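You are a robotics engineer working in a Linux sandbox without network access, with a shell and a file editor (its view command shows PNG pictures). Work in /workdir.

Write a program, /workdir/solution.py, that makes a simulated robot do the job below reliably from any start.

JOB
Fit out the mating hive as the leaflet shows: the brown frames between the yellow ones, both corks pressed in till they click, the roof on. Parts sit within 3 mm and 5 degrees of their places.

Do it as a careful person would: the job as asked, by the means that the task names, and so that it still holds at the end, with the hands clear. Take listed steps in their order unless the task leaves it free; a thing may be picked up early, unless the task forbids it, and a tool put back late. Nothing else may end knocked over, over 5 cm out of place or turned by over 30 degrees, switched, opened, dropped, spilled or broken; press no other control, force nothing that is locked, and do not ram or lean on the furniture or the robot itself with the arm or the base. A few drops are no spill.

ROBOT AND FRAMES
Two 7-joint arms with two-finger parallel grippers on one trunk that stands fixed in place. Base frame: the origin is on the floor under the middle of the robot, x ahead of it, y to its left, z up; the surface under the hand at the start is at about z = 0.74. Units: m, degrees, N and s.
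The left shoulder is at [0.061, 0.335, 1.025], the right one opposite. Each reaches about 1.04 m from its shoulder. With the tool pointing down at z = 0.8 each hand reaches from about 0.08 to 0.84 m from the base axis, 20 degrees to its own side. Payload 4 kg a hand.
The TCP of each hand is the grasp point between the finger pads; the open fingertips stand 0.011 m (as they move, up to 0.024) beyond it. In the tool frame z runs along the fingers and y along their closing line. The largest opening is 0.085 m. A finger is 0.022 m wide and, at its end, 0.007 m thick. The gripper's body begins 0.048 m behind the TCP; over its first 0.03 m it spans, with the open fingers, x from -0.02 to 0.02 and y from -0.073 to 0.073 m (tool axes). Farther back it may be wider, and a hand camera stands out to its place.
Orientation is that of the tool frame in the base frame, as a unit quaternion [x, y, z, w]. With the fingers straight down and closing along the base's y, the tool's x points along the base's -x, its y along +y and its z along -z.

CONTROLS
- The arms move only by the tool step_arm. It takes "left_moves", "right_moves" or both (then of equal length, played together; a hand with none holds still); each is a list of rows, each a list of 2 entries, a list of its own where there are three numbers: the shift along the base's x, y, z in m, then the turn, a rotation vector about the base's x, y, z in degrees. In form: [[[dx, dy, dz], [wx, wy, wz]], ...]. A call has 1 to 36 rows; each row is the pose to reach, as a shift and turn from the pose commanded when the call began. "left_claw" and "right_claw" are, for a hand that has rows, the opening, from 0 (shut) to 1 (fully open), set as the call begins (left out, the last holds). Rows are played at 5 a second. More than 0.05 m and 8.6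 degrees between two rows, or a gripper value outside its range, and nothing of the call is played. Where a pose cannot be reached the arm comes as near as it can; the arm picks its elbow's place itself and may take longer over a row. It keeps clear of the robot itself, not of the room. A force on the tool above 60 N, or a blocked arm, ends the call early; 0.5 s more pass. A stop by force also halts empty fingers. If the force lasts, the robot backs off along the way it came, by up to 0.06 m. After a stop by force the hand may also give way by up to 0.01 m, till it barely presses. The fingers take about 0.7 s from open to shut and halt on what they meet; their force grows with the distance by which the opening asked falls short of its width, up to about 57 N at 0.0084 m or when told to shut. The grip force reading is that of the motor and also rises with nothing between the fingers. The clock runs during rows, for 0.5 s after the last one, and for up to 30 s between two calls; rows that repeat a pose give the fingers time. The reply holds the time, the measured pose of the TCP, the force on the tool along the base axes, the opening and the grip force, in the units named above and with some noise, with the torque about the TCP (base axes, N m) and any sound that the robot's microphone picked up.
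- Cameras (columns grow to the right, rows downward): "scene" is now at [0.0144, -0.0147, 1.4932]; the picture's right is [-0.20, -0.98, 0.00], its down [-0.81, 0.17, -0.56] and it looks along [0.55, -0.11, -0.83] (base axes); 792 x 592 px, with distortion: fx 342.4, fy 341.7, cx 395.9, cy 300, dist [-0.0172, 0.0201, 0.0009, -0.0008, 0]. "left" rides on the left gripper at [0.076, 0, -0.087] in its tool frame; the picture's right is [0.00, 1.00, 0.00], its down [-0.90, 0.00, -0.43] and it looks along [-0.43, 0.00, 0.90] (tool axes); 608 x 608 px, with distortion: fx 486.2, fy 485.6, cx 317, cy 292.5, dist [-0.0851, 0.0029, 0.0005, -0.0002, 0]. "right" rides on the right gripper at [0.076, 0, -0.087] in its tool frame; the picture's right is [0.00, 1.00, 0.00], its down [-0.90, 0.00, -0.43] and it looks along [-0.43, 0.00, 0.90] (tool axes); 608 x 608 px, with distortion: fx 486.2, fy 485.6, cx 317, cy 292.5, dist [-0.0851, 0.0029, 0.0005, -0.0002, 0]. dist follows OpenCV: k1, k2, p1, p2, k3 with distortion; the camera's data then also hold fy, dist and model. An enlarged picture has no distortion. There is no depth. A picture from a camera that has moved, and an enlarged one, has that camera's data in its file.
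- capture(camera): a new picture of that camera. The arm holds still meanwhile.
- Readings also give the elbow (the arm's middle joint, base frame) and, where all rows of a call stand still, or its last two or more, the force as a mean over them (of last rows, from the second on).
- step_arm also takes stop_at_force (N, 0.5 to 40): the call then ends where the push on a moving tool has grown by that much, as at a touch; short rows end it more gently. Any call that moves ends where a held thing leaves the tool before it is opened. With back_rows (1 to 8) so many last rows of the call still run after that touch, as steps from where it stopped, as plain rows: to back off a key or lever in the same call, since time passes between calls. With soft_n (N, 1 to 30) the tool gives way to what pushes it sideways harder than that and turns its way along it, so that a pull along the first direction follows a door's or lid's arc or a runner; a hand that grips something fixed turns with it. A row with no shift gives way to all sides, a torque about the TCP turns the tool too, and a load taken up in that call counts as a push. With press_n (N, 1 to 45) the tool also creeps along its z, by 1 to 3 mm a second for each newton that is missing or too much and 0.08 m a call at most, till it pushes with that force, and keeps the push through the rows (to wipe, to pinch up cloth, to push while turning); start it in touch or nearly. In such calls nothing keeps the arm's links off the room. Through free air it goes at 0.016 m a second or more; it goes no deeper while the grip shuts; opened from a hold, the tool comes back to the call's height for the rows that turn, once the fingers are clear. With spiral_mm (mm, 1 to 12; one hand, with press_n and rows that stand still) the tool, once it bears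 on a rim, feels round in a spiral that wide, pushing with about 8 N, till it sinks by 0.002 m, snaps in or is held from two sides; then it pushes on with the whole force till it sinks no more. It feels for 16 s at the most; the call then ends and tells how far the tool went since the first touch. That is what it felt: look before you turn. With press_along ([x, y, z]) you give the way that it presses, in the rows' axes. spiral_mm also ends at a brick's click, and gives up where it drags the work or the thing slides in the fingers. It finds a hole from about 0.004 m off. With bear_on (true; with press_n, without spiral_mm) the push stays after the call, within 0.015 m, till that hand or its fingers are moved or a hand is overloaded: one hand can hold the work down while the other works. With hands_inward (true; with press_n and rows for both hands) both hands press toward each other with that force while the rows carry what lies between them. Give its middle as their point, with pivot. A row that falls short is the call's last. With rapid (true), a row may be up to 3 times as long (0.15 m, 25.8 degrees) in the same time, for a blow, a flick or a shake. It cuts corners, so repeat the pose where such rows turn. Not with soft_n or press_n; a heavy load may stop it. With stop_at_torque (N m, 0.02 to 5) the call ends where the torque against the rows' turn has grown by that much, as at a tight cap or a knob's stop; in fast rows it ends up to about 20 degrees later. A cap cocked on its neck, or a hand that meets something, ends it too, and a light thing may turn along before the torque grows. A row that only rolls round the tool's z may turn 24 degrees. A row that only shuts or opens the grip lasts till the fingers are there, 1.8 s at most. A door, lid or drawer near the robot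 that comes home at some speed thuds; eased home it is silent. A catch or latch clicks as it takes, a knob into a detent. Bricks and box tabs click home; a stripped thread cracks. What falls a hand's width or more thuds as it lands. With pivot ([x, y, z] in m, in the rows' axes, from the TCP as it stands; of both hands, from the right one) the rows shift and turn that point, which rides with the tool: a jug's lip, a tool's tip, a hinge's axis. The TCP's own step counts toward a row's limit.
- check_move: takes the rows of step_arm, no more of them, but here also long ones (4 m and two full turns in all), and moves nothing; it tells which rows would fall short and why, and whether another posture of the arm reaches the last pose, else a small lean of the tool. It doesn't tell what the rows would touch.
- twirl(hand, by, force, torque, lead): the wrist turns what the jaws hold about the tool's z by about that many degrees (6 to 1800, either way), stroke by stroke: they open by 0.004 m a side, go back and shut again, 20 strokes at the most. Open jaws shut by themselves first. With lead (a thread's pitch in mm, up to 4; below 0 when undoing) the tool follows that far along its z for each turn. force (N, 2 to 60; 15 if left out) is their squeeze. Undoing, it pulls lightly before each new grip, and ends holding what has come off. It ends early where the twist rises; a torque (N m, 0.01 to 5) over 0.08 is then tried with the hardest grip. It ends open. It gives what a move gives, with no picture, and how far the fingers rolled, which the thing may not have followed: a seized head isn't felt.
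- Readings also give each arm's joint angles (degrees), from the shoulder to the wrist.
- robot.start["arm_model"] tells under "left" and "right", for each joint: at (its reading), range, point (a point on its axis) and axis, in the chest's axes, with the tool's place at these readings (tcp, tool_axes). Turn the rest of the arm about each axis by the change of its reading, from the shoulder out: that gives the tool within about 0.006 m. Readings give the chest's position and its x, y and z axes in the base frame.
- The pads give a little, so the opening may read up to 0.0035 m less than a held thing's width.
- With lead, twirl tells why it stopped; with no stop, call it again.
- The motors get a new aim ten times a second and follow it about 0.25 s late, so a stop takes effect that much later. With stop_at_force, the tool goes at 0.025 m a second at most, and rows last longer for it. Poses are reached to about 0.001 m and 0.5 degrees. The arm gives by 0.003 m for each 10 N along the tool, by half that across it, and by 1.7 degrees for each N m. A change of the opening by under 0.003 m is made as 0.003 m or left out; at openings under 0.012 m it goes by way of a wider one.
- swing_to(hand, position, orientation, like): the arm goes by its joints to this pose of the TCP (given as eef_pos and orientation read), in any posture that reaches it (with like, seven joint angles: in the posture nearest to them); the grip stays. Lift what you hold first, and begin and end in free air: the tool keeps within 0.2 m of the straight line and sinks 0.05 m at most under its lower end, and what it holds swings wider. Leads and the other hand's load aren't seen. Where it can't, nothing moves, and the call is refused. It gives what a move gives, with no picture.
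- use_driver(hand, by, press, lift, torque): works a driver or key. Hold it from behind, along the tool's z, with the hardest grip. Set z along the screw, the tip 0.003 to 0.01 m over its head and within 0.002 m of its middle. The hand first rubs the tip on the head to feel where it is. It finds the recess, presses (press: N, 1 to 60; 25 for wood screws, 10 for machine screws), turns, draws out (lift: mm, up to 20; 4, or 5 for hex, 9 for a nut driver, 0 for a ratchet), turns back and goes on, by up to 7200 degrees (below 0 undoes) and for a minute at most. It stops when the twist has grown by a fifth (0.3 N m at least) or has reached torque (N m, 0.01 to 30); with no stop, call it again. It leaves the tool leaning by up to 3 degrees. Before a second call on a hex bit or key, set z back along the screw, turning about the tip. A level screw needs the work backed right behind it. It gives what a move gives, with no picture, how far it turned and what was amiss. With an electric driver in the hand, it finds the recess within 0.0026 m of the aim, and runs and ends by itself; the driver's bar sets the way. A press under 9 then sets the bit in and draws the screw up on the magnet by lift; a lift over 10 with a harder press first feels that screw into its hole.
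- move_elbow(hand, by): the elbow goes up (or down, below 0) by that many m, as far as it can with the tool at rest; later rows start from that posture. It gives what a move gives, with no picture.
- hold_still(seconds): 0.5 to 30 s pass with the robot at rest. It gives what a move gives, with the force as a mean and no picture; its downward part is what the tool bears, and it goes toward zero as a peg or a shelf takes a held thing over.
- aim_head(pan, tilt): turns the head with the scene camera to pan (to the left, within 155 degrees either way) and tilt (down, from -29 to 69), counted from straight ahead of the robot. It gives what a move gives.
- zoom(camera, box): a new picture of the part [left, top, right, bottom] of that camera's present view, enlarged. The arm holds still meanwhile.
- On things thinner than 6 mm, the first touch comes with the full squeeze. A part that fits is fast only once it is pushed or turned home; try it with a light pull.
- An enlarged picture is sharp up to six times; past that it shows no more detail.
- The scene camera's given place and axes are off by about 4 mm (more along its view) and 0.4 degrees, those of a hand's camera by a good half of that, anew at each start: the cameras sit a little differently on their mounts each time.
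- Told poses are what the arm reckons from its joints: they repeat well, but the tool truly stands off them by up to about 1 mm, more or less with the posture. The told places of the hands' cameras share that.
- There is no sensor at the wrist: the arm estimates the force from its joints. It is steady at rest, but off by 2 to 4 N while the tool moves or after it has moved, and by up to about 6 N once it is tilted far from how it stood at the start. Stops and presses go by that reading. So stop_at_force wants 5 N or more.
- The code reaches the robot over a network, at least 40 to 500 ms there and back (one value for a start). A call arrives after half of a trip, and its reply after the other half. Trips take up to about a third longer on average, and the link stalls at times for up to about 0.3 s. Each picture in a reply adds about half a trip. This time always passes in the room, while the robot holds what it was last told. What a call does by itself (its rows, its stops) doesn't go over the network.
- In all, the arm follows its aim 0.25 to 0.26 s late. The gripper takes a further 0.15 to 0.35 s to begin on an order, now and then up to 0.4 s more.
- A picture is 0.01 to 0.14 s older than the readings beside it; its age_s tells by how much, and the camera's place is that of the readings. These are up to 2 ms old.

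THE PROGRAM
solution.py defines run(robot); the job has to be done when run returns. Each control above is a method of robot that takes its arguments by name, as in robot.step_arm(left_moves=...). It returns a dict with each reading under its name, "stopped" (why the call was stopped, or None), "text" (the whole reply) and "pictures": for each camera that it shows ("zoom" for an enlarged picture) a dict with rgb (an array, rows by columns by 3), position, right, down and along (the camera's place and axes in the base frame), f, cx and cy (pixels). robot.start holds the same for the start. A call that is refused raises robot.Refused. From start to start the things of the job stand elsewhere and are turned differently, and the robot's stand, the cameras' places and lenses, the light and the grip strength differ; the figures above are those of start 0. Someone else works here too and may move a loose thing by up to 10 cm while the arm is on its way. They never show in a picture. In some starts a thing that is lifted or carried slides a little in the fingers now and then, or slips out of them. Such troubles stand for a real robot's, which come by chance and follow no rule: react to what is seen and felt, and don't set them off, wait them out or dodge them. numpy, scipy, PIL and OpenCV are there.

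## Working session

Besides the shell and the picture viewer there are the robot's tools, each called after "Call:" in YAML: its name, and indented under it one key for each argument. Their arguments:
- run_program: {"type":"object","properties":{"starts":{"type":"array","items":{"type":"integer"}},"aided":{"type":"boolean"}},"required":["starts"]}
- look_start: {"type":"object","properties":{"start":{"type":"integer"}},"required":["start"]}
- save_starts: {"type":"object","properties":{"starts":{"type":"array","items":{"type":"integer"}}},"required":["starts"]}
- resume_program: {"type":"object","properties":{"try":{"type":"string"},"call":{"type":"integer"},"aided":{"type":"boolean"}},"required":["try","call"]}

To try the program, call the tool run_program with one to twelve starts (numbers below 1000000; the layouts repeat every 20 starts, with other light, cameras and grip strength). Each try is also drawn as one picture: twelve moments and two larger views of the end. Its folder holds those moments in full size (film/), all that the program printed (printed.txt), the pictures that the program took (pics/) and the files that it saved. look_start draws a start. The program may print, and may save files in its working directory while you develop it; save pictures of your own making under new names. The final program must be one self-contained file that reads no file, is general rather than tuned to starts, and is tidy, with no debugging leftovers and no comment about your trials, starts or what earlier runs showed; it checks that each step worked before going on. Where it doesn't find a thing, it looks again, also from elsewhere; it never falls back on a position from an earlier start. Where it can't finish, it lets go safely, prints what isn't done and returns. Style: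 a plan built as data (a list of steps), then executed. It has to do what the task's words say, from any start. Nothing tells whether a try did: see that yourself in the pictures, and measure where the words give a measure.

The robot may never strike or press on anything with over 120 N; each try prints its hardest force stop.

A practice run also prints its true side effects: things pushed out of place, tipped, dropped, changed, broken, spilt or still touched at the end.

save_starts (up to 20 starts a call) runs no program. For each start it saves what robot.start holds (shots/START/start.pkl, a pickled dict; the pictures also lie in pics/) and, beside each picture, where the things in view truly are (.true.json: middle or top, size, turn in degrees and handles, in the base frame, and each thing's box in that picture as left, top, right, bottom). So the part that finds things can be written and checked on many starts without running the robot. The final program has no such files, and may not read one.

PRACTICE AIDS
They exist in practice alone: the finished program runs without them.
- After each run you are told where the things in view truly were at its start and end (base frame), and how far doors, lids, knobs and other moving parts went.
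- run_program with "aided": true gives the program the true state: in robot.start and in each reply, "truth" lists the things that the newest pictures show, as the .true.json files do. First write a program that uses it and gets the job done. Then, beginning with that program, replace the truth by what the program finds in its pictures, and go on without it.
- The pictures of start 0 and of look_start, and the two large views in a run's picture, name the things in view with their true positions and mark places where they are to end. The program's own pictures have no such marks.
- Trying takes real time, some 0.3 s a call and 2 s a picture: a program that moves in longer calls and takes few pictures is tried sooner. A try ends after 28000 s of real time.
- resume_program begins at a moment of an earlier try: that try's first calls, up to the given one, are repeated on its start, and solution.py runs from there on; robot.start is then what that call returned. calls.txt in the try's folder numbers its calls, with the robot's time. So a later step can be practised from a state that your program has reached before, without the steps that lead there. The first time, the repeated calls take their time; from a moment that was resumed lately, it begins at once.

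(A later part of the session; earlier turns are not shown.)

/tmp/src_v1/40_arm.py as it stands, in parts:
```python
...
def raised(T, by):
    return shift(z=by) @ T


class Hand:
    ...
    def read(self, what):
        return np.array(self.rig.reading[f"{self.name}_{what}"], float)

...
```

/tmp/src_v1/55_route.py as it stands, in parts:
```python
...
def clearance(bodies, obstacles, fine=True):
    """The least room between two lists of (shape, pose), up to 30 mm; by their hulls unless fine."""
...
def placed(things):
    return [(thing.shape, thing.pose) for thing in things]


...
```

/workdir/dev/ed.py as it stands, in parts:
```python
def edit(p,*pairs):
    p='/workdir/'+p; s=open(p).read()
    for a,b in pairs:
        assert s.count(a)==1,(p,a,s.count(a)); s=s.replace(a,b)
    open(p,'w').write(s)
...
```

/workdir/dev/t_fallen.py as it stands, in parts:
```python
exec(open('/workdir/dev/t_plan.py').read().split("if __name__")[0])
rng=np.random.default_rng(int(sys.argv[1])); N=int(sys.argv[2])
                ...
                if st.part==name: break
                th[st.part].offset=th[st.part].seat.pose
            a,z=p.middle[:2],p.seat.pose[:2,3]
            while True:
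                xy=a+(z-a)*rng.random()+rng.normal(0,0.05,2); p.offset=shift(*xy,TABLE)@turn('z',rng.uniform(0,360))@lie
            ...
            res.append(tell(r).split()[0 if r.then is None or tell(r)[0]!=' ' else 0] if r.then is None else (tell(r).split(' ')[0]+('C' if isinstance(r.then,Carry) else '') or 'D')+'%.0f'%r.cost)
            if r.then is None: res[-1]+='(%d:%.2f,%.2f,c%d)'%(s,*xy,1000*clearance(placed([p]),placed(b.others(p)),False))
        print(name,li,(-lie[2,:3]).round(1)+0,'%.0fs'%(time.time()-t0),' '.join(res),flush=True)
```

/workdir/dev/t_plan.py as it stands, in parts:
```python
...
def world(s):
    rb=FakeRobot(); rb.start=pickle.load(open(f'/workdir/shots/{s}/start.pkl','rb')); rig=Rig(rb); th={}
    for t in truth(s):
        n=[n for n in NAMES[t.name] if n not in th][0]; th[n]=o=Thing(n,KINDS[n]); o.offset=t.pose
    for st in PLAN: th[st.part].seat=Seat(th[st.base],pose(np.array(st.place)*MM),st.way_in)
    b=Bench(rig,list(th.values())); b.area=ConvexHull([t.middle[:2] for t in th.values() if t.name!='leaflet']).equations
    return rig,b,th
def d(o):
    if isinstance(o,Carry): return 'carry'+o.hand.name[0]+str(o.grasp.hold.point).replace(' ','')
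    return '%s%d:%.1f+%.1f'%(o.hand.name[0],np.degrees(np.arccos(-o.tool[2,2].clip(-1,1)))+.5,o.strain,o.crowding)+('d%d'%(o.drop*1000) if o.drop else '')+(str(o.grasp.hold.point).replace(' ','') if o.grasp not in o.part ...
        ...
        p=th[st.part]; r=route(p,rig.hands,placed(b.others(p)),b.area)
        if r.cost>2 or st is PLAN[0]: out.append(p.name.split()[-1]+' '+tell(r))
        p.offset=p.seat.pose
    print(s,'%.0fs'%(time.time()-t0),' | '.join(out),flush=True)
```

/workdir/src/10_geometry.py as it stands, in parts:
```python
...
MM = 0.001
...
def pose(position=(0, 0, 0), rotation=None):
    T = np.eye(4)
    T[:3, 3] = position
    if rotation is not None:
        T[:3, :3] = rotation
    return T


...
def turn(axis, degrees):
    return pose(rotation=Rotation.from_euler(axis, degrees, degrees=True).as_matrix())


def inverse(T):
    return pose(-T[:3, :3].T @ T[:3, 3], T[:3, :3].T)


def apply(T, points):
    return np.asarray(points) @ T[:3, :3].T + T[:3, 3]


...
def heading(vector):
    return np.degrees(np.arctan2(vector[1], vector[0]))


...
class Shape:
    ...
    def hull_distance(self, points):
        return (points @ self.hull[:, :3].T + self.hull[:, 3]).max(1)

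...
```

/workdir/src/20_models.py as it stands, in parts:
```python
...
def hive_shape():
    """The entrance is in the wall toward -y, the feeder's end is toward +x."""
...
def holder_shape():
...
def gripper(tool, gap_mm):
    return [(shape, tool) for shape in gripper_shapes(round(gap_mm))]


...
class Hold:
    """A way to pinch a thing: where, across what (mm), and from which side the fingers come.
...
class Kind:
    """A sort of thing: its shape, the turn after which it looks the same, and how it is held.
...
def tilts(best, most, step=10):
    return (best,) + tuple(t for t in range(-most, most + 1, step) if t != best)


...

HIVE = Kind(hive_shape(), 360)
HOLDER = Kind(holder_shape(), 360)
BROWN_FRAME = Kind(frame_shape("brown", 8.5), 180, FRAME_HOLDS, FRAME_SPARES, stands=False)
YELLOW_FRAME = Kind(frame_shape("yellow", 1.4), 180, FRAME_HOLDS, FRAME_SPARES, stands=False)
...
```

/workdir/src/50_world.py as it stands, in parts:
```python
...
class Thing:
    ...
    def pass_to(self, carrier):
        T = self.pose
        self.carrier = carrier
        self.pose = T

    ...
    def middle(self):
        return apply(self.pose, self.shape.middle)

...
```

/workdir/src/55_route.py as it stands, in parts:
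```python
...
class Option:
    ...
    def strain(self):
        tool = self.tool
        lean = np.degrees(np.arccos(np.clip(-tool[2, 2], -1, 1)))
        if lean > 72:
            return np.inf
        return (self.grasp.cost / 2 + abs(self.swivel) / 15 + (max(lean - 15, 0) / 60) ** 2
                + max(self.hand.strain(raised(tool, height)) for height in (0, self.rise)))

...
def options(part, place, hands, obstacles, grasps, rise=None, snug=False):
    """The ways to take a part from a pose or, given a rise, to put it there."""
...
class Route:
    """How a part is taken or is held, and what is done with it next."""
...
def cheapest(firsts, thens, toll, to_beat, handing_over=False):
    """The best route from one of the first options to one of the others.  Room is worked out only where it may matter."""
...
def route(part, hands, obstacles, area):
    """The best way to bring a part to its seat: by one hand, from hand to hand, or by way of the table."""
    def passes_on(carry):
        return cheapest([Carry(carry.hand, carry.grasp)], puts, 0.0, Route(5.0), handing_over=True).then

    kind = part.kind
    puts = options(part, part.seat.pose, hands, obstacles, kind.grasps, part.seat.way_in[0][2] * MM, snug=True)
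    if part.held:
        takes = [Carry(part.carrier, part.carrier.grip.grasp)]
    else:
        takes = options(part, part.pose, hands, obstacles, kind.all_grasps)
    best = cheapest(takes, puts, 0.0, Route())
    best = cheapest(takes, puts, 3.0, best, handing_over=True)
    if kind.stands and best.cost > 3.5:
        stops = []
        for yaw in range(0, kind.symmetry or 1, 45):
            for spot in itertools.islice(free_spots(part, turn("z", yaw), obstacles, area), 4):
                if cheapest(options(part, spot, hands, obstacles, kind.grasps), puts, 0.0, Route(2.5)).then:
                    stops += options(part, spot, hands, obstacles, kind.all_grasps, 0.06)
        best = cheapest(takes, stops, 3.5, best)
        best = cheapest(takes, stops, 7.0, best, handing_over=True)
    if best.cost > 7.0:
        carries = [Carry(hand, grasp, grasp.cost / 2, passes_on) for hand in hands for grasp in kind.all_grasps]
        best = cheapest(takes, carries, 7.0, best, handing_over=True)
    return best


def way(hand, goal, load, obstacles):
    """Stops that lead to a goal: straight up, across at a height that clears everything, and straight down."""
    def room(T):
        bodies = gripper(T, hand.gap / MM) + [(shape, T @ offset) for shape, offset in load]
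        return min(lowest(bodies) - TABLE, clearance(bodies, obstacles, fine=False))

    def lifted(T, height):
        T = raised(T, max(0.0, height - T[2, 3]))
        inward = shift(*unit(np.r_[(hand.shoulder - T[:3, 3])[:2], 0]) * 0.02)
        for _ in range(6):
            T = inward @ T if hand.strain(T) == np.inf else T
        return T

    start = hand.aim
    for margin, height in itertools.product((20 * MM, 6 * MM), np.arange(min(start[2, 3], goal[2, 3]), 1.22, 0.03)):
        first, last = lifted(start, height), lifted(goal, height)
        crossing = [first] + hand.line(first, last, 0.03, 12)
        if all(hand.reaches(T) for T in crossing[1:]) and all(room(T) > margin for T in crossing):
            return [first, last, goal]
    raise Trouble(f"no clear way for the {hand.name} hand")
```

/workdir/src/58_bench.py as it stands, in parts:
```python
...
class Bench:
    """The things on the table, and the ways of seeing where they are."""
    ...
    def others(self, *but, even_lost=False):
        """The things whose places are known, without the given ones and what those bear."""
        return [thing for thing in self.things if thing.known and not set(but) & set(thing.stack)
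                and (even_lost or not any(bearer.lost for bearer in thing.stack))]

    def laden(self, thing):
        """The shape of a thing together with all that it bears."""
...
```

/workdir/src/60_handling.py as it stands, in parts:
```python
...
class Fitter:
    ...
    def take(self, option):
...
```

```bash
cd /workdir && python3 - <<'E'
exec(open('dev/ed.py').read())
edit('src/20_models.py',('''HIVE = Kind(hive_shape(), 360)
HOLDER = Kind(holder_shape(), 360)
''','''HIVE = Kind(hive_shape(), 360,
            tuple(Hold((x, k * 66, 118), (0, 1, 0), 12, bite, 12, tilts(0, 20), cost=cost)
                  for k in BOTH for x, bite, cost in ((0, 16, 0.0), (-30, 16, 0.2), (80, 4, 2.0)))
            + tuple(Hold((k * 108.5, 0, 118), (1, 0, 0), 12, bite, 12, tilts(0, 20), cost=cost)
                    for k in BOTH for bite, cost in ((16, 0.5), (4, 2.0))))
HOLDER = Kind(holder_shape(), 360, tuple(Hold((x, k * 66, 112), (0, 1, 0), 12, 10, 12, tilts(0, 20), cost=abs(x) / 80)
                                         for k in BOTH for x in (-65, -15, 35)))
'''))
edit('src/55_route.py',('''def way(hand''','''def slider(thing, S, hands, obstacles):
    """The best option for sliding a thing over the table by a shift, or None."""
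    def cost(option):
        end = gripper(S @ option.tool, option.opening)
        if clearance(end, obstacles) < 5 * MM:
            return np.inf
        return option.strain + option.crowding + max(option.hand.strain(raised(S @ option.tool, h)) for h in (0, 0.08))

    best = min(options(thing, thing.pose, hands, obstacles, thing.kind.grasps), key=cost, default=None)
    return best if best and cost(best) < np.inf else None


def make_room(part, hands, things, laden, area, lengths):
    """The option and the shift for sliding a neighbour aside so that a hand gets at a part, or None."""
    near = [thing for thing in things if thing.flat and thing.kind.holds
            and thing.shape.hull_distance(apply(inverse(thing.pose), part.middle[None]))[0] < 0.2]
    offers = []
    for length, thing in itertools.product(lengths, near):
        rest = placed(other for other in things if thing not in other.stack)
        start, shape = thing.offset, laden(thing)
        away = heading(thing.middle - part.middle)
        for turned in (0, 25, -25, 50, -50, 75, -75, 100, -100):
            along = length * turn("z", away + turned)[:3, 0]
            room = [clearance([(shape, pose(share * along) @ start)], rest + placed([part]), fine=False) for share in (0, 0.3, 0.6, 1)]
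            if min(room[1:]) < min(room[0], 6 * MM) or not (option := slider(thing, pose(along), hands, rest)):
                continue
            thing.offset = pose(along) @ start
            cost = route(part, hands, placed(things), area).cost + 30 * length
            thing.offset = start
            offers.append(Route(cost, option, pose(along)))
            if cost < 6.0 + 30 * length:
                return min(offers)
    return min(offers + [Route()])


def way(hand'''),
('''    best = cheapest(takes, puts, 0.0, Route())
''','''    if all(take.crowding == np.inf for take in sorted(takes, key=lambda take: take.strain)):
        return Route()
    best = cheapest(takes, puts, 0.0, Route())
'''))
edit('dev/t_plan.py',("        if r.cost>2 or","        if r.then is None:\n            m=make_room(p,rig.hands,b.others(p),b.laden,b.area,(0.035,0.07,0.1)); out.append('ROOM %.1f %s %s %s'%(m.cost,m.first and m.first.part.name,m.first and d(m.first),m.first and (m.then[:2,3]*1000).round()))\n        if r.cost>4 or"),
("    b=Bench(","    for n in th:\n        if 'frame' in n and n!='frame holder' or n=='queen grid': th[n].pass_to(th['frame holder'])\n    b=Bench("),
("p.offset=p.seat.pose","p.carrier=p.seat.base; p.pose=p.seat.pose"))
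edit('dev/t_fallen.py',("th[st.part].offset=th[st.part].seat.pose","q=th[st.part]; q.carrier=q.seat.base; q.pose=q.seat.pose"),("            while True:","            p.pass_to(None)\n            while True:"),
("            if r.then is None: res[-1]+=","            if r.then is None: m=make_room(p,rig.hands,b.others(p),b.laden,b.area,(0.035,0.07,0.1)); res[-1]='R%.0f/%.0f'%(m.cost,1000*np.linalg.norm(m.then[:3,3])) if m.first else 'NONE'\n            if res[-1]=='NONE': res[-1]+="))
E
export OMP_NUM_THREADS=1 OPENBLAS_NUM_THREADS=1; ( (python3 dev/t_plan.py 14 19; timeout 500 python3 dev/t_fallen.py 1 8 entrance_gate:12 queen_grid:1 ) > /tmp/a.txt 2>&1 &  timeout 560 python3 dev/t_fallen.py 2 12 feeder:1 > /tmp/b.txt 2>&1; wait); cat /tmp/a.txt /tmp/b.txt | tail -20 | cut -c1-330
```

```text
14 13s ROOM 6.0 frame holder l0:0.1+0.0 [-29.  19.] | gate NONE
19 19s ROOM 9.1 hive l0:0.0+0.0 [-33.  11.] | gate NONE
entrance gate 1 [0. 1. 0.] 30s D3 HC9 HC9 R9/35 HC8 HC8 R6/70 D2
entrance gate 2 [ 0.7 -0.7  0. ] 34s H5 R7/35 R8/100 H5 H5 H6 R9/100 H6
queen grid 1 [1. 0. 0.] 53s NONE(5:0.71,0.20,c7) NONE(1:0.67,-0.05,c18) H5 NONE(19:0.79,0.14,c8) R8/35 H6 NONE(0:0.69,0.07,c2) H5
feeder 1 [-1.  0.  0.] 126s H4 NONE(5:0.38,0.41,c30) T8 NONE(8:0.53,0.35,c4) H4 H4 NONE(8:0.54,0.37,c8) NONE(4:0.45,0.33,c19) NONE(12:0.57,0.12,c5) T7 H5 NONE(2:0.50,0.33,c2)
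```

```bash
cd /workdir && ls -la . src dev && wc -l src/*.py dev/*.py && cat build.sh
```

```text
.:
total 140
drwxr-xr-x 10 agent agent  4096 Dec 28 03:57 .
drwxr-xr-x 22 root  root   4096 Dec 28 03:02 ..
-rwxr-xr-x  1 agent agent   302 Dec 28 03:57 build.sh
drwxr-xr-x  2 agent agent  4096 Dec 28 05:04 dev
drwxr-xr-x  2 agent agent  4096 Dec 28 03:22 geo
drwxr-xr-x  2 agent agent  4096 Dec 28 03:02 pics
drwxr-xr-x 30 agent agent  4096 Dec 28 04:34 runs
drwxr-xr-x 22 agent agent  4096 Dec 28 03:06 shots
-rw-r--r--  1 agent agent 90591 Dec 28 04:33 solution.py
drwxr-xr-x  2 agent agent  4096 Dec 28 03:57 src
drwxr-xr-x  3 agent agent  4096 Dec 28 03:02 start0
drwxr-xr-x 14 agent agent  4096 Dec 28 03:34 survey

dev:
total 108
drwxr-xr-x  2 agent agent 4096 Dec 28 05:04 .
drwxr-xr-x 10 agent agent 4096 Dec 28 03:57 ..
-rw-r--r--  1 agent agent 4063 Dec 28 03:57 dims.py
-rw-r--r--  1 agent agent  354 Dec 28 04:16 ed.py
-rw-r--r--  1 agent agent 1739 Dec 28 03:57 explib.py
-rw-r--r--  1 agent agent 5506 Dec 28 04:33 harness.py
-rw-r--r--  1 agent agent  256 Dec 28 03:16 hive_pose.npy
-rw-r--r--  1 agent agent 4402 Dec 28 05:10 lib.py
-rw-r--r--  1 agent agent 2293 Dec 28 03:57 m_hive.py
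-rw-r--r--  1 agent agent 1303 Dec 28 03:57 m_hive2.py
-rw-r--r--  1 agent agent 2709 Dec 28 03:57 m_parts.py
-rw-r--r--  1 agent agent 2820 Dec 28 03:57 m_parts2.py
-rw-r--r--  1 agent agent 3785 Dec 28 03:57 m_parts3.py
-rw-r--r--  1 agent agent  568 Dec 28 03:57 mont.py
-rw-r--r--  1 agent agent  256 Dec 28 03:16 mount_left.npy
-rw-r--r--  1 agent agent  344 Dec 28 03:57 name_pics.py
-rw-r--r--  1 agent agent 1800 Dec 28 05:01 old_drag.txt
-rw-r--r--  1 agent agent 1080 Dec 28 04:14 show.py
-rw-r--r--  1 agent agent 1208 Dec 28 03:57 survey_run.py
-rw-r--r--  1 agent agent 1611 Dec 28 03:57 t_drag.py
-rw-r--r--  1 agent agent 1555 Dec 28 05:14 t_fallen.py
-rw-r--r--  1 agent agent  712 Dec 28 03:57 t_map.py
-rw-r--r--  1 agent agent 2275 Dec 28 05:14 t_plan.py
-rw-r--r--  1 agent agent 1626 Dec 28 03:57 t_search.py
-rw-r--r--  1 agent agent 1066 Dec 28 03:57 tints.py

src:
total 128
drwxr-xr-x  2 agent agent  4096 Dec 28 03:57 .
drwxr-xr-x 10 agent agent  4096 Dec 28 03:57 ..
-rw-r--r--  1 agent agent  7588 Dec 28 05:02 10_geometry.py
-rw-r--r--  1 agent agent 15565 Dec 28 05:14 20_models.py
-rw-r--r--  1 agent agent 14430 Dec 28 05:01 30_vision.py
-rw-r--r--  1 agent agent  8028 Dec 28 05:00 35_search.py
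-rw-r--r--  1 agent agent  9569 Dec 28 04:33 40_arm.py
-rw-r--r--  1 agent agent  7239 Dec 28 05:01 50_world.py
-rw-r--r--  1 agent agent 13621 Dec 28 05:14 55_route.py
-rw-r--r--  1 agent agent 11123 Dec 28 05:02 58_bench.py
-rw-r--r--  1 agent agent 12596 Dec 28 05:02 60_handling.py
-rw-r--r--  1 agent agent  4659 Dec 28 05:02 70_plan.py
   192 src/10_geometry.py
   303 src/20_models.py
   292 src/30_vision.py
   143 src/35_search.py
   200 src/40_arm.py
   159 src/50_world.py
   285 src/55_route.py
   207 src/58_bench.py
   275 src/60_handling.py
   108 src/70_plan.py
    79 dev/dims.py
     8 dev/ed.py
    34 dev/explib.py
    91 dev/harness.py
    68 dev/lib.py
    33 dev/m_hive.py
    20 dev/m_hive2.py
    43 dev/m_parts.py
    36 dev/m_parts2.py
    51 dev/m_parts3.py
    11 dev/mont.py
     9 dev/name_pics.py
    12 dev/show.py
    27 dev/survey_run.py
    32 dev/t_drag.py
    22 dev/t_fallen.py
    12 dev/t_map.py
    27 dev/t_plan.py
    20 dev/t_search.py
    18 dev/tints.py
  2817 total
#!/bin/bash
# build.sh [extra files]: dev build with harness;  build.sh final: the plain program
cd /workdir
if [ "$1" = final ]; then cat src/*.py > solution.py; else cat src/*.py dev/harness.py "$@" > solution.py; fi
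python3 -c "import ast;ast.parse(open('solution.py').read())" && wc -l solution.py
```

```bash
cd /workdir && cat src/00*.py src/10*.py src/20*.py
```

```text
"""Fit out the mating hive as its leaflet shows.

Every thing is a small model of convex solids.  Things are found by matching these models to the
cameras' pictures, grasps are chosen by reach and clearance, and the plan at the end of this file is
carried out step by step, each step being checked by eye before the next one begins.
"""
import itertools
from collections import Counter
from contextlib import suppress
from dataclasses import dataclass, field
from functools import cached_property, lru_cache

import cv2
import numpy as np
from scipy.spatial import ConvexHull
from scipy.spatial.transform import Rotation

MM = 0.001
TABLE = 0.74
UP = np.array([0.0, 0.0, 1.0])


# ---------------------------------------------------------------------------------------------
# Poses (4 x 4 matrices; lengths in m, angles in degrees)
# ---------------------------------------------------------------------------------------------

def pose(position=(0, 0, 0), rotation=None):
    T = np.eye(4)
    T[:3, 3] = position
    if rotation is not None:
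        T[:3, :3] = rotation
    return T


def shift(x=0.0, y=0.0, z=0.0):
    return pose((x, y, z))


def turn(axis, degrees):
    return pose(rotation=Rotation.from_euler(axis, degrees, degrees=True).as_matrix())


def inverse(T):
    return pose(-T[:3, :3].T @ T[:3, 3], T[:3, :3].T)


def apply(T, points):
    return np.asarray(points) @ T[:3, :3].T + T[:3, 3]


def twist(T):
    """Shift and rotation vector (radians) of a pose, as six numbers."""
    return np.r_[T[:3, 3], Rotation.from_matrix(T[:3, :3]).as_rotvec()]


def untwist(six):
    return pose(six[:3], Rotation.from_rotvec(six[3:]).as_matrix())


def adjoint(T):
    """The matrix that turns a twist in a pose's own frame into the same twist in the outer frame."""
    carry = np.zeros((6, 6))
    carry[:3, :3] = carry[3:, 3:] = T[:3, :3]
    carry[:3, 3:] = np.cross(T[:3, 3], T[:3, :3].T).T
    return carry


def apart(A, B):
    """Distance and angle between two poses."""
    six = twist(inverse(A) @ B)
    return np.linalg.norm(six[:3]), np.degrees(np.linalg.norm(six[3:]))


def heading(vector):
    return np.degrees(np.arctan2(vector[1], vector[0]))


def wrap(degrees):
    return (degrees + 180.0) % 360.0 - 180.0


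def unit(v):
    v = np.asarray(v, float)
    return v / np.maximum(np.linalg.norm(v, axis=-1, keepdims=True), 1e-12)


# ---------------------------------------------------------------------------------------------
# Solids and shapes
# ---------------------------------------------------------------------------------------------

class Solid:
    """A convex piece of one paint, given by its corners in mm; its edges may be rounded."""

    def __init__(self, corners, paint, rounded=0.0):
        self.corners = np.array(corners, float) * MM
        self.paint = paint
        self.rounded = rounded * MM
        equations = ConvexHull(self.corners).equations
        self.planes = equations[np.sort(np.unique(equations.round(6) + 0.0, axis=0, return_index=True)[1])]
        on = np.abs(self.corners @ self.planes[:, :3].T + self.planes[:, 3]) < 1e-7
        self.edges = []
        for a, b in itertools.combinations(range(len(self.planes)), 2):
            ends = self.corners[on[:, a] & on[:, b]]
            if len(ends) == 2:
                self.edges.append([ends[0], ends[1], self.planes[a, :3], self.planes[b, :3]])

    def unpainted_at(self, T):
        return Solid(apply(T, self.corners) / MM, "any", self.rounded / MM)


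def box(x, y, z, paint, rounded=0.0):
    return Solid(list(itertools.product(x, y, z)), paint, rounded)


def prism(axis, span, outline, paint, rounded=0.0):
    """An outline in the two other axes, drawn out along one axis."""
    return Solid([np.insert(np.array(p, float), "xyz".index(axis), s) for p in outline for s in span], paint, rounded)


def barrel(rings, paint, at=(0, 0), rounded=0.0, sides=24):
    """An upright round piece through rings of (radius, height)."""
    angles = np.arange(sides) * 2 * np.pi / sides
    return Solid([(at[0] + r * np.cos(a), at[1] + r * np.sin(a), z) for r, z in rings for a in angles], paint, rounded)


class Shape:
    """The solids of one thing, in its own frame."""

    def __init__(self, solids, grain=8.0):
        self.solids, self.grain = solids, grain * MM
        self.edges = np.array([edge for s in solids for edge in s.edges])
        self.rounded = np.array([s.rounded for s in solids for _ in s.edges])
        self.corners = np.vstack([s.corners for s in solids])
        self.low, self.high = self.corners.min(0), self.corners.max(0)
        self.middle = (self.low + self.high) / 2
        self.radius = np.linalg.norm(self.corners - self.middle, axis=1).max()

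    @cached_property
    def skeleton(self):
        """Points along all edges, no more than the grain apart, and the middle of each solid."""
        points = np.vstack([np.linspace(a, b, int(np.linalg.norm(b - a) / self.grain) + 2) for a, b, _, _ in self.edges]
                           + [s.corners.mean(0) for s in self.solids])
        return points[np.unique((points / (2 * MM)).round(), axis=0, return_index=True)[1]]

    @cached_property
    def steady_sides(self):
        """The directions that may point down when the shape rests on a level top, the steadiest first."""
        centre = np.average([s.corners.mean(0) for s in self.solids], 0, [ConvexHull(s.corners).volume for s in self.solids])
        faces = ConvexHull(self.corners).equations
        heights = -(faces[:, :3] @ centre + faces[:, 3])
        feet = centre + heights[:, None] * faces[:, :3]
        steady = (feet @ faces[:, :3].T + faces[:, 3]).max(1) < 0.02 * MM
        return faces[steady, :3][np.argsort(heights[steady])]

    @cached_property
    def hull(self):
        """Planes that enclose the whole shape."""
        normals = unit([n for n in itertools.product((-1, 0, 1), repeat=3) if any(n)])
        normals = np.vstack([normals, self.solids[0].planes[:, :3]]) if len(self.solids) == 1 else normals
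        return np.c_[normals, -(self.corners @ normals.T).max(0)]

    def hull_distance(self, points):
        return (points @ self.hull[:, :3].T + self.hull[:, 3]).max(1)

    def distance(self, points):
        """A lower bound of each point's distance from the shape; below zero inside it."""
        return np.min([(points @ s.planes[:, :3].T + s.planes[:, 3]).max(1) for s in self.solids], axis=0)


def clearance(bodies, obstacles, fine=True):
    """The least room between two lists of (shape, pose), up to 30 mm; by their hulls unless fine."""
    least = 30 * MM
    for (shape, T), (other, U) in itertools.product(bodies, obstacles):
        if np.linalg.norm(apply(T, shape.middle) - apply(U, other.middle)) > shape.radius + other.radius + least:
            continue
        for a, b, relative in ((shape, other, inverse(U) @ T), (other, shape, inverse(T) @ U)):
            points = apply(relative, a.skeleton)
            rough = b.hull_distance(points)
            if rough.min() < least:
                least = min(least, b.distance(points[rough < least]).min() if fine or b is shape else rough.min())
    return least


def lowest(bodies):
    return min(apply(T, shape.corners)[:, 2].min() for shape, T in bodies)


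def lying(shape, down):
    """The pose of a shape that rests on the plane z = 0 with one side down, its middle over the origin."""
    rotation = pose(rotation=Rotation.align_vectors([-UP], [down])[0].as_matrix())
    middle = apply(rotation, shape.middle)
    return shift(-middle[0], -middle[1], -lowest([(shape, rotation)])) @ rotation


# ---------------------------------------------------------------------------------------------
# The things (sizes in mm; origin at the middle of the underside, z up as the thing is fitted)
# ---------------------------------------------------------------------------------------------

# Each paint's tint when dull and when vivid, and how far a picture may stray from that.
PAINT_TABLE = {
    "any": ((0.0, 0.0), (0.1, 0.1), 99.0),
    "metal": ((0.0, 0.0), (0.1, 0.1), 99.0),
    "wood": ((0.18, -0.22), (0.5, -0.78), 0.17),
    "blue": ((0.05, -0.15), (-0.25, 0.22), 0.15),
    "green": ((-0.22, -0.5), (-0.45, -0.95), 0.18),
    "moss": ((-0.04, -0.15), (-0.3, -0.36), 0.12),
    "red": ((0.65, -0.1), (1.3, -0.45), 0.22),
    "yellow": ((0.2, -0.95), (0.4, -1.45), 0.18),
    "brown": ((0.2, -0.12), (0.6, -0.55), 0.18),
    "paper": ((0.02, -0.02), (0.15, -0.2), 0.12),
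}
TABLE_TINT = np.array([0.35, -0.42])
PAINTS = list(PAINT_TABLE)
PAINT_TINTS = np.array([row[:2] for row in PAINT_TABLE.values()])
PAINT_SPREAD = np.array([row[2] for row in PAINT_TABLE.values()])

BOTH = (-1, 1)
HIVE_NOTCHES = (-84, -48, -12, 24)
HOLDER_NOTCHES = (-90, -40, 10, 60)
GRID_IN_HOLDER = shift(103 * MM, 0, 12 * MM) @ turn("y", -1.3)


def castellation(notches, first, last):
    """The teeth between the notches in which frames hang, along both long sides."""
    starts, ends = [first] + [x + 11 for x in notches], [x - 11 for x in notches] + [last]
    return [prism("y", (k * 60, k * 66), [(a, 112), (b, 112), (b, 120), (b - 2 * (b != last), 124),
                                          (a + 2 * (a != first), 124), (a, 120)], "wood")
            for k in BOTH for a, b in zip(starts, ends)]


def hive_shape():
    """The entrance is in the wall toward -y, the feeder's end is toward +x."""
    solids = [box((-114.5, 114.5), (-72, 72), (0, 12), "wood", 0.3), box((-80, 20), (-104, -72), (0, 12), "wood", 1.0),
              box((-49, -11), (-72.2, -72), (12, 21.7), "any")]
    for k in BOTH:
        post = [(-30 + k * x, z) for x, z in ((25.8, 12), (33, 12), (33, 47.6), (27.8, 47.6), (25.8, 43.5))]
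        solids += [box((k * 102.6, k * 114.5), (-72, 72), (12, 124), "blue", 0.5),
                   box((-102.6, 102.6), (k * 66, k * 72), (12, 124), "blue", 0.5),
                   box((-102.6, 102.6), (k * 60, k * 66), (12, 112), "wood"),
                   box((-30 + k * 20, -30 + k * 33), (-79.8, -77.7), (12, 43.5), "metal", 0.3),
                   prism("y", (-77.7, -72), post, "metal")]
        solids += [box((47 + j * 2.7, 47 + j * 7.7), (k * 55, k * 60), (12, 112), "wood") for j in BOTH]
    return Shape(solids + castellation(HIVE_NOTCHES, -102.6, 102.6))


def holder_shape():
    solids = [box((-120, 120), (-72, 72), (0, 12), "wood", 1.0)]
    for k in BOTH:
        solids += [box((-120, 80), (k * 66, k * 72), (112, 124), "wood", 0.5),
                   box((-120, 80), (k * 60, k * 72), (96, 112), "wood", 0.5),
                   box((-120, -106), (k * 60, k * 72), (12, 96), "wood", 0.5),
                   box((66, 80), (k * 60, k * 72), (12, 96), "wood", 0.5),
                   box((103 + k * 3, 103 + k * 12), (-44, 44), (12, 40), "wood", 0.7)]
    return Shape(solids + castellation(HOLDER_NOTCHES, -120, 80))


def frame_shape(paint, comb):
    return Shape([box((-10, 10), (-65, 65), (92, 102), "wood", 0.7), box((-6, 6), (-20, 20), (102, 102.2), paint),
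                  box((-9, 9), (-53, 53), (0, 6), "wood", 0.5), box((-comb, comb), (-47, 47), (6, 92), paint)]
                 + [box((-9, 9), (k * 47, k * 53), (6, 92), "wood", 0.5) for k in BOTH])


def grid_shape():
    return Shape([box((-4, 4), (-53, 53), (98, 110), "wood", 0.7), box((-2, 2), (-50.5, 50.5), (0, 6), "metal", 0.3)]
                 + [box((-2, 2), (k * 50.5, k * 59), (0, 98), "metal", 0.3) for k in BOTH])


def gate_shape():
    """The back, which slides on the hive's wall, is at y = 0."""
    return Shape([box((-25, 25), (-4, 0), (8, 62), "red"), box((-7, 7), (-22, -4), (44, 61.8), "red", 1.5)]
                 + [box((k * a, k * b), (-4, 0), (0, 8), "red") for k in BOTH for a, b in ((4, 8), (16, 25))])


def feeder_shape():
    solids = [box((-19.4, 19.4), (-55.5, 55.5), (0, 3), "green")]
    for k in BOTH:
        solids += [prism("z", (0, 100), [(k * 19.4, -58), (k * 19.4, 58), (k * 22, 55), (k * 22, -55)], "green", 0.5),
                   box((-19.4, 19.4), (k * 55.5, k * 58), (0, 100), "green", 0.5),
                   box((-19.4, 19.4), (k * 28.2, k * 32.1), (3, 100), "green", 0.3)]
    return Shape(solids)


def float_shape():
    return Shape([box((-17, 17), (-26, 26), (0, 11), "wood", 1.0), barrel([(3, 11), (3, 87)], "any", sides=16),
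                  barrel([(7, 87), (7, 102)], "red", rounded=1.0, sides=16)])


def board_shape():
    return Shape([box((-114.5, 114.5), (-72, 72), (0, 8), "wood"), box((-40, 40), (-7, 7), (8, 24), "wood", 1.5)]
                 + [barrel([(12.6, 8), (12.6, 8.1)], "any", at=(k * 79, 0)) for k in BOTH])


def cork_shape():
    return Shape([barrel([(16.5, 8), (16.5, 22)], "brown", rounded=1.0),
                  barrel([(9.7, 0), (12.4, 3.4), (12.4, 8)], "wood")])


def roof_shape():
    solids = [box((-132.5, 132.5), (-8, 8), (62, 83), "moss", 1.5)]
    for k in BOTH:
        solids += [box((k * 116.5, k * 124.5), (-82, 82), (0, 28), "blue", 0.5),
                   box((-116.5, 116.5), (k * 74, k * 82), (0, 28), "blue", 0.5),
                   prism("x", (k * 116.5, k * 124.5), [(-82, 28), (82, 28), (0, 62)], "blue"),
                   prism("x", (-132.5, 132.5), [(0, 68.4), (0, 63), (k * 91.5, 27), (k * 92, 32.3)], "moss", 0.3)]
    return Shape(solids)


def rest_shape():
    return Shape([box((-35, 35), (-25, 25), (0, 8), "wood", 1.0)]
                 + [box((-35, 35), (k * 2.8, k * 14), (8, 26), "wood", 0.7) for k in BOTH])


def leaflet_shape():
    return Shape([prism("x", (-210, 210), [(-96, 2), (-93, 0), (41, 263), (38, 265)], "paper")])


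def fingertip(gap):
    """How far the fingertips stand beyond the TCP at an opening."""
    return np.sqrt((57.5 * MM) ** 2 - (gap / 2 - 5.5 * MM) ** 2) - 33.5 * MM


@lru_cache(maxsize=None)
def gripper_shapes(gap_mm):
    """The fingers and the rest of a hand, in the tool's frame."""
    tip, half = fingertip(gap_mm * MM) / MM, gap_mm / 2
    fingers = []
    body = [box((-19, 19), (-39, 39), (-105, -62), "any"), box((-19, 19), (-22, 22), (-62, -47), "any"),
            barrel([(39, -102), (39, -150), (47, -330)], "any", sides=10), box((-54, -30), (-19, 19), (-121, -84), "any"),
            prism("y", (-14, 14), [(61, -97), (88, -85), (98, -107), (72, -120)], "any"),
            box((30, 70), (-8, 8), (-127, -104), "any"), box((30, 80), (-46, 46), (-172, -142), "any")]
    for k in BOTH:
        pad = [(half, tip), (half + 7, tip), (half + 9, tip - 10), (half + 11, tip - 38), (half, tip - 38)]
        links = [(half, tip - 38), (half + 12, tip - 38), (half + 33, tip - 46), (62 + gap_mm / 6, -72 - gap_mm / 6),
                 (56 + gap_mm / 6, -82 - gap_mm / 6), (10, -88), (5, -78)]
        fingers += [prism("x", (-11, 11), [(k * y, z) for y, z in pad], "any"),
                    prism("x", (-14, 14), [(k * y, z) for y, z in links], "any")]
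    return Shape(fingers, grain=4.0), Shape(body)


def gripper(tool, gap_mm):
    return [(shape, tool) for shape in gripper_shapes(round(gap_mm))]


@lru_cache(maxsize=None)
def link_shape(length):
    return Shape([barrel([(52, -50), (52, length / MM + 50)], "any", sides=8)])


@dataclass(frozen=True)
class Hold:
    """A way to pinch a thing: where, across what (mm), and from which side the fingers come.

    The fingertips reach `bite` beyond the point and stand `play` wider before and after.  The hand may
    swing about the closing line by each of `tilts` (the first is best), and about the upright by `spins`.
    It may also come askew by `swivels`, and the thing then turns most of the way as the fingers shut.
    """
    point: tuple
    across: tuple
    width: float
    bite: float
    play: float
    tilts: tuple
    spins: tuple = (0,)
    swivels: tuple = (0,)
    toward: tuple = (0, 0, -1)
    cost: float = 0.0
    tilt_cost: float = 1.0

    def grasps(self):
        for spin, flip, tilt in itertools.product(self.spins, BOTH, self.tilts):
            y, z = flip * apply(turn("z", spin), self.across), unit(self.toward)
            pinch = pose(np.array(self.point) * MM, np.column_stack([np.cross(y, z), y, z])) @ turn("y", tilt)
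            tool = pinch @ shift(z=self.bite * MM - fingertip(self.width * MM))
            yield Grasp(self, pinch, tool, self.cost + self.tilt_cost * ((tilt - self.tilts[0]) / 35) ** 2)


@dataclass(eq=False)
class Grasp:
    """One way to take a hold: the pose of the pinch and of the tool in the thing's frame."""
    hold: Hold
    pinch: np.ndarray
    tool: np.ndarray
    cost: float

    def askew(self, degrees):
        """A turn of the hand about the pinch, in the thing's frame."""
        point = self.pinch[:3, 3]
        return pose(point, Rotation.from_rotvec(np.radians(degrees) * unit(self.hold.toward)).as_matrix()) @ pose(-point)

    def clears(self, shape):
        """Whether the open hand can come in along its fingers without touching the thing."""
        hands = [gripper(self.tool @ shift(z=-back * MM), self.hold.width + self.hold.play) for back in (0, 12, 25)]
        return all(clearance([body], [(shape, np.eye(4))]) > room * MM for hand in hands for body, room in zip(hand, (1, 4)))


@dataclass(eq=False)
class Kind:
    """A sort of thing: its shape, the turn after which it looks the same, and how it is held.

    The spare holds serve when it has fallen over or lies in a tight spot.  `down` is the side on which it is laid out.
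    """
    shape: Shape
    symmetry: int
    holds: tuple = ()
    spare_holds: tuple = ()
    stands: bool = True
    down: tuple = (0, 0, -1)
    headings: tuple = None

    @cached_property
    def turns(self):
        return [turn("z", angle) for angle in range(0, 360, self.symmetry or 20)]

    @cached_property
    def grasps(self):
        return [grasp for hold in self.holds for grasp in hold.grasps()]

    @cached_property
    def all_grasps(self):
        return self.grasps + [grasp for hold in self.spare_holds for grasp in hold.grasps() if grasp.clears(self.shape)]

    def resting_on(self, sides):
        """The poses with each of the sides down, without those that look the same."""
        kept = []
        for side in sides:
            if all(apply(alike, side) @ other < np.cos(np.radians(11)) for alike in self.turns for other in kept):
                kept.append(side)
        return [lying(self.shape, side) for side in kept]

    @cached_property
    def lies(self):
        """The ways in which it can rest on the table, the usual one first."""
        return self.resting_on([unit(self.down), *self.shape.steady_sides])

    @cached_property
    def attitudes(self):
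        """All ways in which it can lean, some 15 degrees apart."""
        heights, angles = np.linspace(-1, 1, 600), np.arange(600) * np.pi * (3 - np.sqrt(5))
        radii = np.sqrt(1 - heights ** 2)
        return self.resting_on([*self.shape.steady_sides, *np.c_[radii * np.cos(angles), radii * np.sin(angles), heights]])


def tilts(best, most, step=10):
    return (best,) + tuple(t for t in range(-most, most + 1, step) if t != best)


def across(axis, width, bite, *points, play=12, step=15, spins=(0,), cost=1.0):
    """Holds across one of a thing's axes, to be taken from whichever side leaves the hand room."""
    return tuple(Hold(point, tuple(np.eye(3)["xyz".index(axis)]), width, bite, play, tuple(range(0, 360, step)), spins,
                      toward=(-1, 0, 0) if axis == "z" else (0, 0, -1), cost=1.0 + cost, tilt_cost=0.0) for point in points)


FRAME_HOLDS = (Hold((0, 0, 97), (1, 0, 0), 20, 6, 10, tilts(0, 40)),
               Hold((0, 0, 99), (1, 0, 0), 20, 4, 10, tilts(0, 40), cost=0.5))
FRAME_SPARES = (across("x", 20, 6, (0, 0, 97), (0, 52, 97)) + across("x", 20, 4, (0, 0, 99), play=5, cost=2.0)
                + across("x", 18, 7, (0, 48, 50), (0, 45, 8), (0, 0, 4))
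                + across("z", 10, 6, (0, 65.5, 97), cost=1.5) + across("z", 10, 4, (0, 68.5, 97), cost=2.5)
                + across("y", 6, -3, (0, 50, 50), step=90) + across("z", 6, -3, (0, 0, 3), step=90))

HIVE = Kind(hive_shape(), 360,
            tuple(Hold((x, k * 66, 118), (0, 1, 0), 12, bite, 12, tilts(0, 20), cost=cost)
                  for k in BOTH for x, bite, cost in ((0, 16, 0.0), (-30, 16, 0.2), (80, 4, 2.0)))
            + tuple(Hold((k * 108.5, 0, 118), (1, 0, 0), 12, bite, 12, tilts(0, 20), cost=cost)
                    for k in BOTH for bite, cost in ((16, 0.5), (4, 2.0))))
HOLDER = Kind(holder_shape(), 360, tuple(Hold((x, k * 66, 112), (0, 1, 0), 12, 10, 12, tilts(0, 20), cost=abs(x) / 80)
                                         for k in BOTH for x in (-65, -15, 35)))
BROWN_FRAME = Kind(frame_shape("brown", 8.5), 180, FRAME_HOLDS, FRAME_SPARES, stands=False)
YELLOW_FRAME = Kind(frame_shape("yellow", 1.4), 180, FRAME_HOLDS, FRAME_SPARES, stands=False)
GRID = Kind(grid_shape(), 180, (Hold((0, 0, 104), (1, 0, 0), 8, 10, 14, tilts(-10, 50)),),
            across("x", 8, 6, (0, 0, 104), (0, 42, 104)) + across("x", 4, 8, (0, 54, 50), (0, 50, 8), (0, 0, 4))
            + across("z", 12, -1, (0, 35, 104), play=8, step=90, cost=2.0), stands=False)
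GATE = Kind(gate_shape(), 360,
            (Hold((0, -15, 53), (1, 0, 0), 14, 6, 12, tilts(-10, 50)),)
            + tuple(Hold((0, -2, z), (1, 0, 0), 50, bite, play, tilts(0, 40, 8), swivels=(0, 12, -12, 24, -24),
                         toward=(0, -0.92, -0.39), cost=cost)
                    for z, bite, play, cost in ((44, 7, 14, 0.0), (30, 6, 10, 0.5), (53, 5, 10, 0.6))),
            across("x", 14, 5, (0, -15, 53)) + across("x", 50, 5, (0, -2, 14), (0, -2, 33), (0, -2, 53), cost=1.5)
            + across("y", 4, 8, (0, -2, 14), (17, -2, 28), (-17, -2, 28)) + across("z", 18, 5, (0, -16, 53), cost=1.5),
            stands=False, down=(0, -0.922, -0.388))
FEEDER = Kind(feeder_shape(), 180, (Hold((0, 30.1, 92), (0, 1, 0), 4, 8, 10, tilts(0, 16, 8)),),
              across("y", 4, 3, (0, 30.1, 93), (0, 56.7, 93), step=10)
              + across("y", 4, 1, *[(-9, y, 94) for y in (30.1, -30.1, 56.7, -56.7)], step=10, cost=1.5)
              + across("x", 44, 8, (0, 0, 88), (0, 0, 12), (0, 42, 50), (0, 42, 86), (0, 42, 14)))
FLOAT = Kind(float_shape(), 180, (Hold((0, 0, 94.5), (1, 0, 0), 14, 7, 14, tilts(-10, 40), tuple(range(0, 180, 30))),),
             across("x", 14, 3.5, (0, 0, 94.5), spins=(0, 45, 90, 135)) + across("x", 6, 4, (0, 0, 50), spins=(0, 90), cost=1.5)
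             + across("x", 34, 5, (0, 15, 5.5)) + across("y", 52, 5, (7, 0, 5.5)))
BOARD = Kind(board_shape(), 180, (Hold((0, 0, 19), (0, 1, 0), 14, 4, 16, tilts(0, 40)),),
             across("y", 14, 2, (0, 0, 19), (30, 0, 19)) + across("z", 8, 10, (0, 60, 4), (102, 40, 4), (102, -40, 4), cost=2.0))
CORK = Kind(cork_shape(), 0, (Hold((0, 0, 16), (1, 0, 0), 33, 3.5, 14, tilts(0, 20)),),
            across("x", 33, 4, (0, 0, 15), spins=(0, 90)) + across("z", 22, 6, (0, 0, 11), step=90, cost=1.5))
ROOF = Kind(roof_shape(), 180, (Hold((0, 0, 76), (0, 1, 0), 16, 5, 16, tilts(0, 30)),),
            across("y", 16, 3, (0, 0, 76), (50, 0, 76)) + across("y", 8, 6, (0, 78, 6), cost=2.0)
            + across("x", 8, 6, (120.5, 0, 6), cost=3.0))
REST = Kind(rest_shape(), 180)
LEAFLET = Kind(leaflet_shape(), 360, headings=(-125, -55))cat: 'src/00*.py': No such file or directory
```

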